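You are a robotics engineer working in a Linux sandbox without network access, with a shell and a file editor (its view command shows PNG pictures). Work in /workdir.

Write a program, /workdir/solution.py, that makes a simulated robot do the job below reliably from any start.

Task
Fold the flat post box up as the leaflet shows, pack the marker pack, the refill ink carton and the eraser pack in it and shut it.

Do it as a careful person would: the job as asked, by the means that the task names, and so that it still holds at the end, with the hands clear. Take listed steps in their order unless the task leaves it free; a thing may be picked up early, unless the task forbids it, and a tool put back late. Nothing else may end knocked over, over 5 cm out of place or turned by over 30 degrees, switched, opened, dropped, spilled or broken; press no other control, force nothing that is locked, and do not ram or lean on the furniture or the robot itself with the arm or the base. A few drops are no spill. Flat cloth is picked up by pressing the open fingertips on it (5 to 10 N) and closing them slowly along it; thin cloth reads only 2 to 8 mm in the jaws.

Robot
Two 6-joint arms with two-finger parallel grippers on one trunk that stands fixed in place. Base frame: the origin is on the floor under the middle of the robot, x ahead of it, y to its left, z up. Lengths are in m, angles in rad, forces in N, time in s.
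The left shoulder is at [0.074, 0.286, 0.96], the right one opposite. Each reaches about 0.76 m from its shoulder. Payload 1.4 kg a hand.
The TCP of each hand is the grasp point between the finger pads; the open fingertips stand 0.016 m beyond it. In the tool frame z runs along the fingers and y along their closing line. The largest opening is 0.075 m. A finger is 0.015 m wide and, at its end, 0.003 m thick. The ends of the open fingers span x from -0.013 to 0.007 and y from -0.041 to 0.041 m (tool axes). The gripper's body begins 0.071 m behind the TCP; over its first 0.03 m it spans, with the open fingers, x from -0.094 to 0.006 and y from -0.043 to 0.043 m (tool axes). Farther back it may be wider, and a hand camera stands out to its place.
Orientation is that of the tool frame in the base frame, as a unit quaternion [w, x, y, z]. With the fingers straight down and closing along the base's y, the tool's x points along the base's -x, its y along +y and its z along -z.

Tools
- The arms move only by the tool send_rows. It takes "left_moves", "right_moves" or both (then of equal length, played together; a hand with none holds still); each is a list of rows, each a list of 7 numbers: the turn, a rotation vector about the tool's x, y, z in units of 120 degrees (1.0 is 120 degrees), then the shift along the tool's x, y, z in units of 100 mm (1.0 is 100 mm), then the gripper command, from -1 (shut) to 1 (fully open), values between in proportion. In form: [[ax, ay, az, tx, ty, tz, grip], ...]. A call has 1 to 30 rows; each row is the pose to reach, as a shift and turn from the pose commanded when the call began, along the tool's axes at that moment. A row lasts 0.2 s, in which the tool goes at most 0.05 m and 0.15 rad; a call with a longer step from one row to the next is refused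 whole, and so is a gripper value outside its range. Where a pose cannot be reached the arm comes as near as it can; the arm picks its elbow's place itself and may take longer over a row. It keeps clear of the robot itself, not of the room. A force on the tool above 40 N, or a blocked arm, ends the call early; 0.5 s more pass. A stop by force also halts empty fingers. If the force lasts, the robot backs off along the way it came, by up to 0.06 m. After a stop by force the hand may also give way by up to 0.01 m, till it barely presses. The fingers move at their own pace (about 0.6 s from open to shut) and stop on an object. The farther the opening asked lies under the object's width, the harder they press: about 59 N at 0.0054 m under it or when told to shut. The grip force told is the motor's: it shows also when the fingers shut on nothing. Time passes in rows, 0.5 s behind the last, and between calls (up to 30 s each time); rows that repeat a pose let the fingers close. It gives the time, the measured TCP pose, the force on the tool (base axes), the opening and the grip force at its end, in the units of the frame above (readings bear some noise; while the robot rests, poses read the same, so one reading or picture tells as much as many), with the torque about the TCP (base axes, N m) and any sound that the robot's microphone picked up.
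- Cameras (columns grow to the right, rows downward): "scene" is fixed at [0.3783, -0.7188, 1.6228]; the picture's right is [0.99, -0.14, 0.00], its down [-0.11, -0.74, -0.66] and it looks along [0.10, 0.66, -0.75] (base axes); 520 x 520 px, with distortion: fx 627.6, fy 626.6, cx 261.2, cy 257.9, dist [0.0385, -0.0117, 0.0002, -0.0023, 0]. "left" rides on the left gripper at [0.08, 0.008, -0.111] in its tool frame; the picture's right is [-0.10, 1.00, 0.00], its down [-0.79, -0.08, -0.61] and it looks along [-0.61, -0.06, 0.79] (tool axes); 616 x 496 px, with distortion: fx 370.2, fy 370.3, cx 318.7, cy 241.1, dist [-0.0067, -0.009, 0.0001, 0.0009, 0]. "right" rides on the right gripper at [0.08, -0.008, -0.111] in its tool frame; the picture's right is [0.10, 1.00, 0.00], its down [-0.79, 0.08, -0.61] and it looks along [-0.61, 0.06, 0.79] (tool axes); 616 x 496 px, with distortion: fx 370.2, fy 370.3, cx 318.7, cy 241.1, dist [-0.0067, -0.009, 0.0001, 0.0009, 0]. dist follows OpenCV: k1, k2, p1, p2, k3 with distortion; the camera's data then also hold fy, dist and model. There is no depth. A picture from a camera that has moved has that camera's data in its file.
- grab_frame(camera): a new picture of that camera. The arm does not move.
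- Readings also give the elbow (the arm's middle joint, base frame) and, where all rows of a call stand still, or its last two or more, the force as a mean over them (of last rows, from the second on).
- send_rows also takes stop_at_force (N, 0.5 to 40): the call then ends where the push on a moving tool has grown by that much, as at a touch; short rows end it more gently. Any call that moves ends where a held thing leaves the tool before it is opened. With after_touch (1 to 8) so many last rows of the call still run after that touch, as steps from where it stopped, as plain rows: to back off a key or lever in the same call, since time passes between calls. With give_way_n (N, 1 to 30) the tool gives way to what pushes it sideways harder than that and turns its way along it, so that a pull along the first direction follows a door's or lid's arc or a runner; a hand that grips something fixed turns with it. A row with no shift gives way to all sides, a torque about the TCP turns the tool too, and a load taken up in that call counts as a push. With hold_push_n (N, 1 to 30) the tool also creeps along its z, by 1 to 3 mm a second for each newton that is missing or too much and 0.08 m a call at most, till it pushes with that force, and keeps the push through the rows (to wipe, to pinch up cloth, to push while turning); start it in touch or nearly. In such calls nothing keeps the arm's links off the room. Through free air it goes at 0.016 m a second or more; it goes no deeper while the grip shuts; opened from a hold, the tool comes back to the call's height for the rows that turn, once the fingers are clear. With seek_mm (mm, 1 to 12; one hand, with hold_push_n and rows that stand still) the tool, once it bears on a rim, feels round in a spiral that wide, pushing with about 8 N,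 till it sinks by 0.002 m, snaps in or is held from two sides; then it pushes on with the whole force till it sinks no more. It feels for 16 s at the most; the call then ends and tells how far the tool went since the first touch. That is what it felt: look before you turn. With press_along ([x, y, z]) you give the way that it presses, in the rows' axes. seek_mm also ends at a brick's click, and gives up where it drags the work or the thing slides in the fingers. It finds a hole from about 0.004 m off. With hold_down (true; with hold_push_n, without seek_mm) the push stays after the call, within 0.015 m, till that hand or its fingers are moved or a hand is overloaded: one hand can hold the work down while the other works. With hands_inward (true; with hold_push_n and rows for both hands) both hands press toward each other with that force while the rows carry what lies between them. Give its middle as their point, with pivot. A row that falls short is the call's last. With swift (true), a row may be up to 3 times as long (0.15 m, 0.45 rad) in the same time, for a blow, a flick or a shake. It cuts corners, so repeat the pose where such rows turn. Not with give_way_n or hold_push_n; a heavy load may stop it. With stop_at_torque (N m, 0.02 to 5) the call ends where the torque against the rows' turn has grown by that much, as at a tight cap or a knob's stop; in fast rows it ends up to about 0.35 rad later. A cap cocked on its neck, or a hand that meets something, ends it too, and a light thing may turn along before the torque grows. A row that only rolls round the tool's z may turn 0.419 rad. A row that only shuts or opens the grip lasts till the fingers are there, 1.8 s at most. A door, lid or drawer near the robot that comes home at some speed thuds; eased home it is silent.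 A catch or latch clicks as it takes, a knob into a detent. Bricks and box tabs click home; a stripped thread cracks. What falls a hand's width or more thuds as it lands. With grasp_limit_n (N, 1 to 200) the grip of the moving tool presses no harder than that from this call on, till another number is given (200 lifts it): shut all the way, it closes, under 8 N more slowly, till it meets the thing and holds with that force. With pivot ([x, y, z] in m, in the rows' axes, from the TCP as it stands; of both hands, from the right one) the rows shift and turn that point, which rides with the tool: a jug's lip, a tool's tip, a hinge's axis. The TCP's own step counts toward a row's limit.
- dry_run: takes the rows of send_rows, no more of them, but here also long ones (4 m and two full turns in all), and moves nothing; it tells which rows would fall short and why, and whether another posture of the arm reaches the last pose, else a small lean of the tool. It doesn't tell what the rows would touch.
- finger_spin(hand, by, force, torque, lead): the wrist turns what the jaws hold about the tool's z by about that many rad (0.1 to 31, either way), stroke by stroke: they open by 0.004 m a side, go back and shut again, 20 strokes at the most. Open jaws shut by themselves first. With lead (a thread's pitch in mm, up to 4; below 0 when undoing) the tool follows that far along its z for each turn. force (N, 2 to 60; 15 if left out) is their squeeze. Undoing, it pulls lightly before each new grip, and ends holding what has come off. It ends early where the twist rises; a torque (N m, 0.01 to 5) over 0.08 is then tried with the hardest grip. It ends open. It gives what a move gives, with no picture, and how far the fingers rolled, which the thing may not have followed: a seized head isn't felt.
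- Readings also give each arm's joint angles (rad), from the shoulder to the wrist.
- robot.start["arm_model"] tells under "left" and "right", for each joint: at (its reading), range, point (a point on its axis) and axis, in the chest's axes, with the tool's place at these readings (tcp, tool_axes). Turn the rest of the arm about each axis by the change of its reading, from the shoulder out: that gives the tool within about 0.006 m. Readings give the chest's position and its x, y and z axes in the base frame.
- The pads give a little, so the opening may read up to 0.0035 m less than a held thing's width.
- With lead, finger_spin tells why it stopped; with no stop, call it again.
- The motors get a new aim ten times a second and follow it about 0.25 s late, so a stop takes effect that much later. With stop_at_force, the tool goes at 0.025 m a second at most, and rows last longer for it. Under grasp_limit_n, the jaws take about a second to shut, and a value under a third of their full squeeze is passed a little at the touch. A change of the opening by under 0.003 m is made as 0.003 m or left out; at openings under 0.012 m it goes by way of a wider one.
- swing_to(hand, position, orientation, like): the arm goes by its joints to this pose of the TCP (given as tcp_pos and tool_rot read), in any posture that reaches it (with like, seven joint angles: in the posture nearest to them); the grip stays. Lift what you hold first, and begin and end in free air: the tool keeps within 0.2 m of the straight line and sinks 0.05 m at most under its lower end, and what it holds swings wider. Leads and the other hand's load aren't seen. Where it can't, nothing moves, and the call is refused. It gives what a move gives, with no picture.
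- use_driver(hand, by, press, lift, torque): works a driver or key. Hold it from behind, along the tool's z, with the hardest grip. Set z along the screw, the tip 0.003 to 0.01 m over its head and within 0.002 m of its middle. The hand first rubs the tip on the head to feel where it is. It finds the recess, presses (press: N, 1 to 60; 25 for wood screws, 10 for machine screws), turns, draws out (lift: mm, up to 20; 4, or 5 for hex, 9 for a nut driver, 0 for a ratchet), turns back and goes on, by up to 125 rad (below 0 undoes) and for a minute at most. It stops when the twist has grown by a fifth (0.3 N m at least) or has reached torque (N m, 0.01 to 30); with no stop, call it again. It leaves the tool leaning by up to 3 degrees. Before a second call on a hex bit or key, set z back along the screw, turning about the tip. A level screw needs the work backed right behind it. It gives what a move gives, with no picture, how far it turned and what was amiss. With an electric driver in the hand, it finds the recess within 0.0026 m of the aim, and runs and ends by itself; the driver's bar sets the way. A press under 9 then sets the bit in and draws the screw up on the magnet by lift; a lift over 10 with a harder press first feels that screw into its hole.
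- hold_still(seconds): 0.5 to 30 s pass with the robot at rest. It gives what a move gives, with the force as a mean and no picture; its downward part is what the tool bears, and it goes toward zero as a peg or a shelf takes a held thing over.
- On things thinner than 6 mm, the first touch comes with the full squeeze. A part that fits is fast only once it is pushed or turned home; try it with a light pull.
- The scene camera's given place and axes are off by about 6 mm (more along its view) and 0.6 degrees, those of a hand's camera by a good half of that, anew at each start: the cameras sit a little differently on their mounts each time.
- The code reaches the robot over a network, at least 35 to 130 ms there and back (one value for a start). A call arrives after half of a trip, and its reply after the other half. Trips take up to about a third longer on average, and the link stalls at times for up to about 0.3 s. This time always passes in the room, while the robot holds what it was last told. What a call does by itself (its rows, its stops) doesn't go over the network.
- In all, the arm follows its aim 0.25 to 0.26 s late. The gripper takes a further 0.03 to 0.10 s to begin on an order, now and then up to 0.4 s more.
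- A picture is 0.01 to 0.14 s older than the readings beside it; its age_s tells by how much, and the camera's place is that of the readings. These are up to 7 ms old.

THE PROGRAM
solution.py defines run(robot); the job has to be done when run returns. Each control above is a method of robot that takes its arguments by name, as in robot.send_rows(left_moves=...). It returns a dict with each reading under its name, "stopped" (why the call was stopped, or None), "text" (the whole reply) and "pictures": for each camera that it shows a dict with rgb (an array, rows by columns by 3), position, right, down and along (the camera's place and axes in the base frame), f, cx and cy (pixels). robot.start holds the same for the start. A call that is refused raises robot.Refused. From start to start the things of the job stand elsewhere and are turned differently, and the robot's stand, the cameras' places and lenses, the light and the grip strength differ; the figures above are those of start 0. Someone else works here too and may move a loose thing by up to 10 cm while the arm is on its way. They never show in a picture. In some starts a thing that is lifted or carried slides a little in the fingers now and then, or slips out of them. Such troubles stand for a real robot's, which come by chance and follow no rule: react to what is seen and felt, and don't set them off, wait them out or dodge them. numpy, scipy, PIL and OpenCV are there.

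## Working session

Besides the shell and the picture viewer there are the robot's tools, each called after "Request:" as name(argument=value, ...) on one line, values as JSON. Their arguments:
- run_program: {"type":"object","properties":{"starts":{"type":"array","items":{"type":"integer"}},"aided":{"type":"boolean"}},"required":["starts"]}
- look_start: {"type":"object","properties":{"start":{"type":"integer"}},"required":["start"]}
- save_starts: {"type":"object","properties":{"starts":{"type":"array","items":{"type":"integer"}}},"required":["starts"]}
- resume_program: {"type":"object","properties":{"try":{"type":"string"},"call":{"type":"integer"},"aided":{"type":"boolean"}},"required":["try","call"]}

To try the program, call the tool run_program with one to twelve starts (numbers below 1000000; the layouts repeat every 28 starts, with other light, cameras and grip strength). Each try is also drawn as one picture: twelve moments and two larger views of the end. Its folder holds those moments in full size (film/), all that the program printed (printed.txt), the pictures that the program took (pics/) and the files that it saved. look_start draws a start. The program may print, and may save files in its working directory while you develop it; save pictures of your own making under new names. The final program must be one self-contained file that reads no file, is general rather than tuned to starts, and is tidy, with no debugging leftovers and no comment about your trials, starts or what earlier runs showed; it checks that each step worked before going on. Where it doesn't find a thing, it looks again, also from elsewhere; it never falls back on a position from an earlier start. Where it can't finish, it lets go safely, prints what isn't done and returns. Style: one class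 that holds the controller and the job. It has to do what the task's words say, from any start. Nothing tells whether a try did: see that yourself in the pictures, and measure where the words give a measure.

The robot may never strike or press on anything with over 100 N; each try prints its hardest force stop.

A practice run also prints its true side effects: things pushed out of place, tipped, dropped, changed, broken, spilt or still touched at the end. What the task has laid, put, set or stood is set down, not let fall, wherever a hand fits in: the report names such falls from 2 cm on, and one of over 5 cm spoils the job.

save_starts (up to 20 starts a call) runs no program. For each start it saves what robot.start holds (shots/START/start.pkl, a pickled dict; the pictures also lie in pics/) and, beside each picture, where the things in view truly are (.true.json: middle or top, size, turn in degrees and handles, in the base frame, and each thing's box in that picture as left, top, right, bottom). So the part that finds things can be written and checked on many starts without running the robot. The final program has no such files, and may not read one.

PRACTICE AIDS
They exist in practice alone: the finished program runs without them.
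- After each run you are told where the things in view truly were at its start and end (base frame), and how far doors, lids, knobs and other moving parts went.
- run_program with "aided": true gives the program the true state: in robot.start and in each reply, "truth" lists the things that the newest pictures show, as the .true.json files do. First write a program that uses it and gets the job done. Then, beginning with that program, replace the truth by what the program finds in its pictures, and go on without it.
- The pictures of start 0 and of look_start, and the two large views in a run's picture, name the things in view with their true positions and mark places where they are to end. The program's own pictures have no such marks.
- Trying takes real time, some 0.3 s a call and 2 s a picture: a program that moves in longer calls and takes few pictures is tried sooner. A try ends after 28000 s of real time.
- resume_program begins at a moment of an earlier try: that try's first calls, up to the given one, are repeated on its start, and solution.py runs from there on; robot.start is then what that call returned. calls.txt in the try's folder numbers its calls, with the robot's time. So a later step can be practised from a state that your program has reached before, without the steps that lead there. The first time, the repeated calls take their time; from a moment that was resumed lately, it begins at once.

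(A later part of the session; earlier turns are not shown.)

Request:
run_program(starts=[1,4,7,8], aided=true)

```text
start 1: the program ran to its end; ended at 1551 s after 751 calls; force stops 0; side effects: none; picture: runs/080_start1/film.png
truly, at the start (base frame, m): flat post box middle [0.452, 0.174, 0.741], turned -29.0 degrees; marker pack middle [0.534, -0.295, 0.758], turned 175.0 degrees; flat post box inside top [0.453, 0.175, 0.743], turned -29.0 degrees; refill ink carton middle [0.565, -0.213, 0.76], turned 168.0 degrees; eraser pack middle [0.545, -0.13, 0.757], turned 180.0 degrees; flat post box left front ear middle [0.309, 0.153, 0.741], turned to -0.0 degrees (shut 90.0, open 0.0); flat post box wall top middle [0.397, 0.075, 0.741], turned to -0.0 degrees (shut 90.0, open 0.0); flat post box inner wall middle [0.384, 0.051, 0.741], turned to -0.0 degrees (shut 90.0, open 0.0); flat post box front wall middle [0.41, 0.099, 0.741], turned to -0.0 degrees (shut 90.0, open 0.0); flat post box left side middle [0.351, 0.23, 0.741], turned to 0.0 degrees (shut 90.0, open 0.0); flat post box right front ear middle [0.511, 0.041, 0.741], turned to -0.0 degrees (shut 90.0, open 0.0); flat post box left back ear middle [0.392, 0.304, 0.741], turned to 0.0 degrees (shut 90.0, open 0.0); flat post box back wall middle [0.494, 0.249, 0.741], turned to -0.0 degrees (shut 90.0, open 0.0); flat post box right side middle [0.553, 0.118, 0.741], turned to 0.0 degrees (shut 90.0, open 0.0); flat post box right back ear middle [0.594, 0.192, 0.741], turned to 0.0 degrees (shut 90.0, open 0.0); flat post box left lid wing middle [0.442, 0.372, 0.741], turned to 0.0 degrees (shut 90.0, open 0.0)
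truly, at the end (base frame, m): flat post box middle [0.389, 0.044, 0.741], turned 11.0 degrees; eraser pack middle [0.441, 0.036, 0.751], turned -168.0 degrees; flat post box lid middle [0.375, 0.113, 0.832], turned to 58.6 degrees (shut 90.0, open 0.0)
truly, parts that move: flat post box left front ear turns from 90 (shut) to 0 (open) degrees: -0 at the start, -44.5 to 161.1 on the way, 89.6 at the end; flat post box wall top turns from 90 (shut) to 0 (open) degrees: -0 at the start, -0.1 to 96.9 on the way, 81.8 at the end; flat post box inner wall turns from 90 (shut) to 0 (open) degrees: -0 at the start, -2.7 to 108.6 on the way, 97.3 at the end; flat post box front wall turns from 90 (shut) to 0 (open) degrees: -0 at the start, -0.9 to 92.4 on the way, 89.5 at the end; flat post box left side turns from 90 (shut) to 0 (open) degrees: 0 at the start, 0 to 151.3 on the way, 90 at the end; flat post box right front ear turns from 90 (shut) to 0 (open) degrees: -0 at the start, -30.3 to 161.3 on the way, 89.6 at the end; flat post box left back ear turns from 90 (shut) to 0 (open) degrees: 0 at the start, -44.5 to 161.2 on the way, 87.1 at the end; flat post box back wall turns from 90 (shut) to 0 (open) degrees: -0 at the start, -0.5 to 90.6 on the way, 52.1 at the end

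start 4: the program ran to its end; ended at 1323 s after 690 calls; force stops 0; side effects: none; picture: runs/080_start4/film.png
truly, at the start (base frame, m): flat post box middle [0.514, 0.118, 0.741], turned 5.0 degrees; marker pack middle [0.581, -0.189, 0.758], turned -55.0 degrees; flat post box inside top [0.514, 0.12, 0.743], turned 5.0 degrees; refill ink carton middle [0.499, -0.219, 0.76], turned -62.0 degrees; eraser pack middle [0.448, -0.288, 0.757], turned -50.0 degrees; flat post box left side middle [0.398, 0.108, 0.741], turned to 0.0 degrees (shut 90.0, open 0.0); goods work board middle [0.51, -0.236, 0.744], turned -57.0 degrees; flat post box left back ear middle [0.391, 0.193, 0.741], turned to 0.0 degrees (shut 90.0, open 0.0); flat post box left front ear middle [0.406, 0.021, 0.741], turned to -0.0 degrees (shut 90.0, open 0.0); flat post box left lid wing middle [0.395, 0.278, 0.741], turned to 0.0 degrees (shut 90.0, open 0.0); flat post box back wall middle [0.506, 0.204, 0.741], turned to -0.0 degrees (shut 90.0, open 0.0); flat post box inner wall middle [0.526, -0.021, 0.741], turned to -0.0 degrees (shut 90.0, open 0.0); flat post box front wall middle [0.521, 0.033, 0.741], turned to -0.0 degrees (shut 90.0, open 0.0); flat post box wall top middle [0.524, 0.006, 0.741], turned to -0.0 degrees (shut 90.0, open 0.0); flat post box lid middle [0.499, 0.284, 0.741], turned to -0.0 degrees (shut 90.0, open 0.0); flat post box lid flap middle [0.493, 0.36, 0.741], turned to 0.0 degrees (shut 90.0, open 0.0)
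truly, at the end (base frame, m): flat post box middle [0.437, -0.001, 0.741], turned 20.0 degrees; marker pack middle [0.422, 0.027, 0.752], turned 22.0 degrees; flat post box inside top [0.436, 0.001, 0.743], turned 20.0 degrees; refill ink carton middle [0.414, -0.029, 0.754], turned -159.0 degrees; eraser pack middle [0.478, -0.003, 0.751], turned 20.0 degrees; goods work board middle [0.51, -0.236, 0.744], turned -57.0 degrees
truly, parts that move: flat post box left side turns from 90 (shut) to 0 (open) degrees: 0 at the start, 0 to 154.3 on the way, 90.3 at the end; flat post box left back ear turns from 90 (shut) to 0 (open) degrees: 0 at the start, -54 to 162 on the way, 87.4 at the end; flat post box left front ear turns from 90 (shut) to 0 (open) degrees: -0 at the start, -54 to 161.8 on the way, 89.6 at the end; flat post box left lid wing turns from 90 (shut) to 0 (open) degrees: 0 at the start, 0 to 172 on the way, 93.9 at the end; flat post box back wall turns from 90 (shut) to 0 (open) degrees: -0 at the start, -1.7 to 90.7 on the way, 59.1 at the end; flat post box inner wall turns from 90 (shut) to 0 (open) degrees: -0 at the start, -0.8 to 109.4 on the way, 99.3 at the end; flat post box front wall turns from 90 (shut) to 0 (open) degrees: -0 at the start, -3.1 to 90.8 on the way, 89.5 at the end; flat post box wall top turns from 90 (shut) to 0 (open) degrees: -0 at the start, -0.1 to 96.3 on the way, 79.7 at the end

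start 7: the program ran to its end; ended at 2088 s after 965 calls; force stops 0; side effects: none; picture: runs/080_start7/film.png
truly, at the start (base frame, m): flat post box middle [0.388, 0.288, 0.741], turned -58.0 degrees; marker pack middle [0.516, -0.147, 0.758], turned -157.0 degrees; flat post box inside top [0.389, 0.289, 0.743], turned -58.0 degrees; refill ink carton middle [0.504, -0.06, 0.76], turned -164.0 degrees; eraser pack middle [0.448, 0.004, 0.757], turned -152.0 degrees; flat post box front wall middle [0.315, 0.243, 0.741], turned to -0.0 degrees (shut 90.0, open 0.0); flat post box wall top middle [0.292, 0.228, 0.741], turned to -0.0 degrees (shut 90.0, open 0.0); flat post box inner wall middle [0.269, 0.214, 0.741], turned to -0.0 degrees (shut 90.0, open 0.0); flat post box right front ear middle [0.375, 0.144, 0.741], turned to -0.0 degrees (shut 90.0, open 0.0); flat post box left front ear middle [0.252, 0.34, 0.741], turned to -0.0 degrees (shut 90.0, open 0.0); flat post box right side middle [0.449, 0.19, 0.741], turned to 0.0 degrees (shut 90.0, open 0.0); flat post box left side middle [0.327, 0.386, 0.741], turned to 0.0 degrees (shut 90.0, open 0.0); flat post box back wall middle [0.461, 0.333, 0.741], turned to -0.0 degrees (shut 90.0, open 0.0); flat post box right back ear middle [0.521, 0.235, 0.741], turned to 0.0 degrees (shut 90.0, open 0.0); flat post box left back ear middle [0.399, 0.431, 0.741], turned to 0.0 degrees (shut 90.0, open 0.0); flat post box lid middle [0.529, 0.376, 0.741], turned to -0.0 degrees (shut 90.0, open 0.0)
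truly, at the end (base frame, m): flat post box middle [0.396, 0.242, 0.741], turned 15.0 degrees; marker pack middle [0.392, 0.266, 0.752], turned -160.0 degrees; flat post box inside top [0.396, 0.244, 0.743], turned 15.0 degrees; refill ink carton middle [0.368, 0.204, 0.754], turned -164.0 degrees; eraser pack middle [0.448, 0.227, 0.751], turned -162.0 degrees; flat post box lid flap middle [0.382, 0.297, 0.903], turned to 29.2 degrees (shut 90.0, open 0.0); flat post box lid middle [0.376, 0.321, 0.833], turned to 52.4 degrees (shut 90.0, open 0.0); flat post box left lid wing middle [0.297, 0.282, 0.833], turned to 94.3 degrees (shut 90.0, open 0.0); flat post box back wall middle [0.377, 0.317, 0.76], turned to 49.6 degrees (shut 90.0, open 0.0); flat post box right lid wing middle [0.464, 0.326, 0.833], turned to 91.0 degrees (shut 90.0, open 0.0); flat post box left back ear middle [0.319, 0.284, 0.765], turned to 87.1 degrees (shut 90.0, open 0.0); flat post box right back ear middle [0.444, 0.317, 0.766], turned to 86.2 degrees (shut 90.0, open 0.0); flat post box left side middle [0.308, 0.219, 0.766], turned to 90.2 degrees (shut 90.0, open 0.0); flat post box right side middle [0.485, 0.266, 0.766], turned to 89.1 degrees (shut 90.0, open 0.0); flat post box wall top middle [0.411, 0.186, 0.79], turned to 82.8 degrees (shut 90.0, open 0.0); flat post box inner wall middle [0.41, 0.19, 0.767], turned to 96.2 degrees (shut 90.0, open 0.0)
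truly, parts that move: flat post box front wall turns from 90 (shut) to 0 (open) degrees: -0 at the start, -0 to 92.6 on the way, 89.4 at the end; flat post box wall top turns from 90 (shut) to 0 (open) degrees: -0 at the start, -0.3 to 97.3 on the way, 82.8 at the end; flat post box inner wall turns from 90 (shut) to 0 (open) degrees: -0 at the start, -0.1 to 109.1 on the way, 96.2 at the end; flat post box right front ear turns from 90 (shut) to 0 (open) degrees: -0 at the start, -14.8 to 161.8 on the way, 89.6 at the end; flat post box left front ear turns from 90 (shut) to 0 (open) degrees: -0 at the start, -17.2 to 152.1 on the way, 89.6 at the end; flat post box right side turns from 90 (shut) to 0 (open) degrees: 0 at the start, 0 to 141.7 on the way, 89.1 at the end; flat post box left side turns from 90 (shut) to 0 (open) degrees: 0 at the start, 0 to 142.5 on the way, 90.2 at the end; flat post box back wall turns from 90 (shut) to 0 (open) degrees: -0 at the start, -2 to 90.6 on the way, 49.6 at the end

start 8: the program ran to its end; ended at 2122 s after 1015 calls; force stops 1, the hardest at 40 N; side effects: none; picture: runs/080_start8/film.png
truly, at the start (base frame, m): flat post box middle [0.418, 0.266, 0.741], turned -87.0 degrees; marker pack middle [0.47, -0.135, 0.758], turned 133.0 degrees; flat post box inside top [0.42, 0.266, 0.743], turned -87.0 degrees; refill ink carton middle [0.547, -0.094, 0.76], turned 126.0 degrees; eraser pack middle [0.588, -0.019, 0.757], turned 138.0 degrees; flat post box front wall middle [0.333, 0.261, 0.741], turned to -0.0 degrees (shut 90.0, open 0.0); flat post box wall top middle [0.305, 0.259, 0.741], turned to -0.0 degrees (shut 90.0, open 0.0); flat post box inner wall middle [0.278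, 0.258, 0.741], turned to -0.0 degrees (shut 90.0, open 0.0); flat post box left front ear middle [0.324, 0.376, 0.741], turned to -0.0 degrees (shut 90.0, open 0.0); flat post box left side middle [0.412, 0.381, 0.741], turned to 0.0 degrees (shut 90.0, open 0.0); flat post box back wall middle [0.504, 0.271, 0.741], turned to -0.0 degrees (shut 90.0, open 0.0); flat post box right front ear middle [0.338, 0.146, 0.741], turned to -0.0 degrees (shut 90.0, open 0.0); flat post box right side middle [0.425, 0.15, 0.741], turned to 0.0 degrees (shut 90.0, open 0.0); flat post box left back ear middle [0.497, 0.386, 0.741], turned to 0.0 degrees (shut 90.0, open 0.0); flat post box right back ear middle [0.51, 0.155, 0.741], turned to 0.0 degrees (shut 90.0, open 0.0); flat post box lid middle [0.584, 0.275, 0.741], turned to -0.0 degrees (shut 90.0, open 0.0)
truly, at the end (base frame, m): flat post box middle [0.418, 0.189, 0.741], turned 9.0 degrees; marker pack middle [0.41, 0.224, 0.752], turned -171.0 degrees; flat post box inside top [0.418, 0.191, 0.743], turned 9.0 degrees; refill ink carton middle [0.391, 0.159, 0.754], turned -177.0 degrees; eraser pack middle [0.471, 0.165, 0.751], turned -171.0 degrees; flat post box lid flap middle [0.405, 0.274, 0.907], turned to 15.5 degrees (shut 90.0, open 0.0); flat post box left lid wing middle [0.321, 0.251, 0.834], turned to 92.8 degrees (shut 90.0, open 0.0); flat post box lid middle [0.404, 0.282, 0.832], turned to 47.1 degrees (shut 90.0, open 0.0); flat post box left back ear middle [0.345, 0.238, 0.766], turned to 86.4 degrees (shut 90.0, open 0.0); flat post box back wall middle [0.406, 0.267, 0.758], turned to 44.7 degrees (shut 90.0, open 0.0); flat post box left side middle [0.328, 0.175, 0.766], turned to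 89.8 degrees (shut 90.0, open 0.0)
truly, parts that move: flat post box front wall turns from 90 (shut) to 0 (open) degrees: -0 at the start, -2.1 to 95.2 on the way, 89.4 at the end; flat post box wall top turns from 90 (shut) to 0 (open) degrees: -0 at the start, -0.1 to 97.3 on the way, 92 at the end; flat post box inner wall turns from 90 (shut) to 0 (open) degrees: -0 at the start, -0 to 108.7 on the way, 87.1 at the end; flat post box left front ear turns from 90 (shut) to 0 (open) degrees: -0 at the start, -21 to 150.7 on the way, 89.6 at the end; flat post box left side turns from 90 (shut) to 0 (open) degrees: 0 at the start, 0 to 144 on the way, 89.8 at the end; flat post box back wall turns from 90 (shut) to 0 (open) degrees: -0 at the start, -0.7 to 90.6 on the way, 44.7 at the end; flat post box right front ear turns from 90 (shut) to 0 (open) degrees: -0 at the start, -28 to 161 on the way, 89.6 at the end; flat post box right side turns from 90 (shut) to 0 (open) degrees: 0 at the start, 0 to 147 on the way, 89.5 at the end
```

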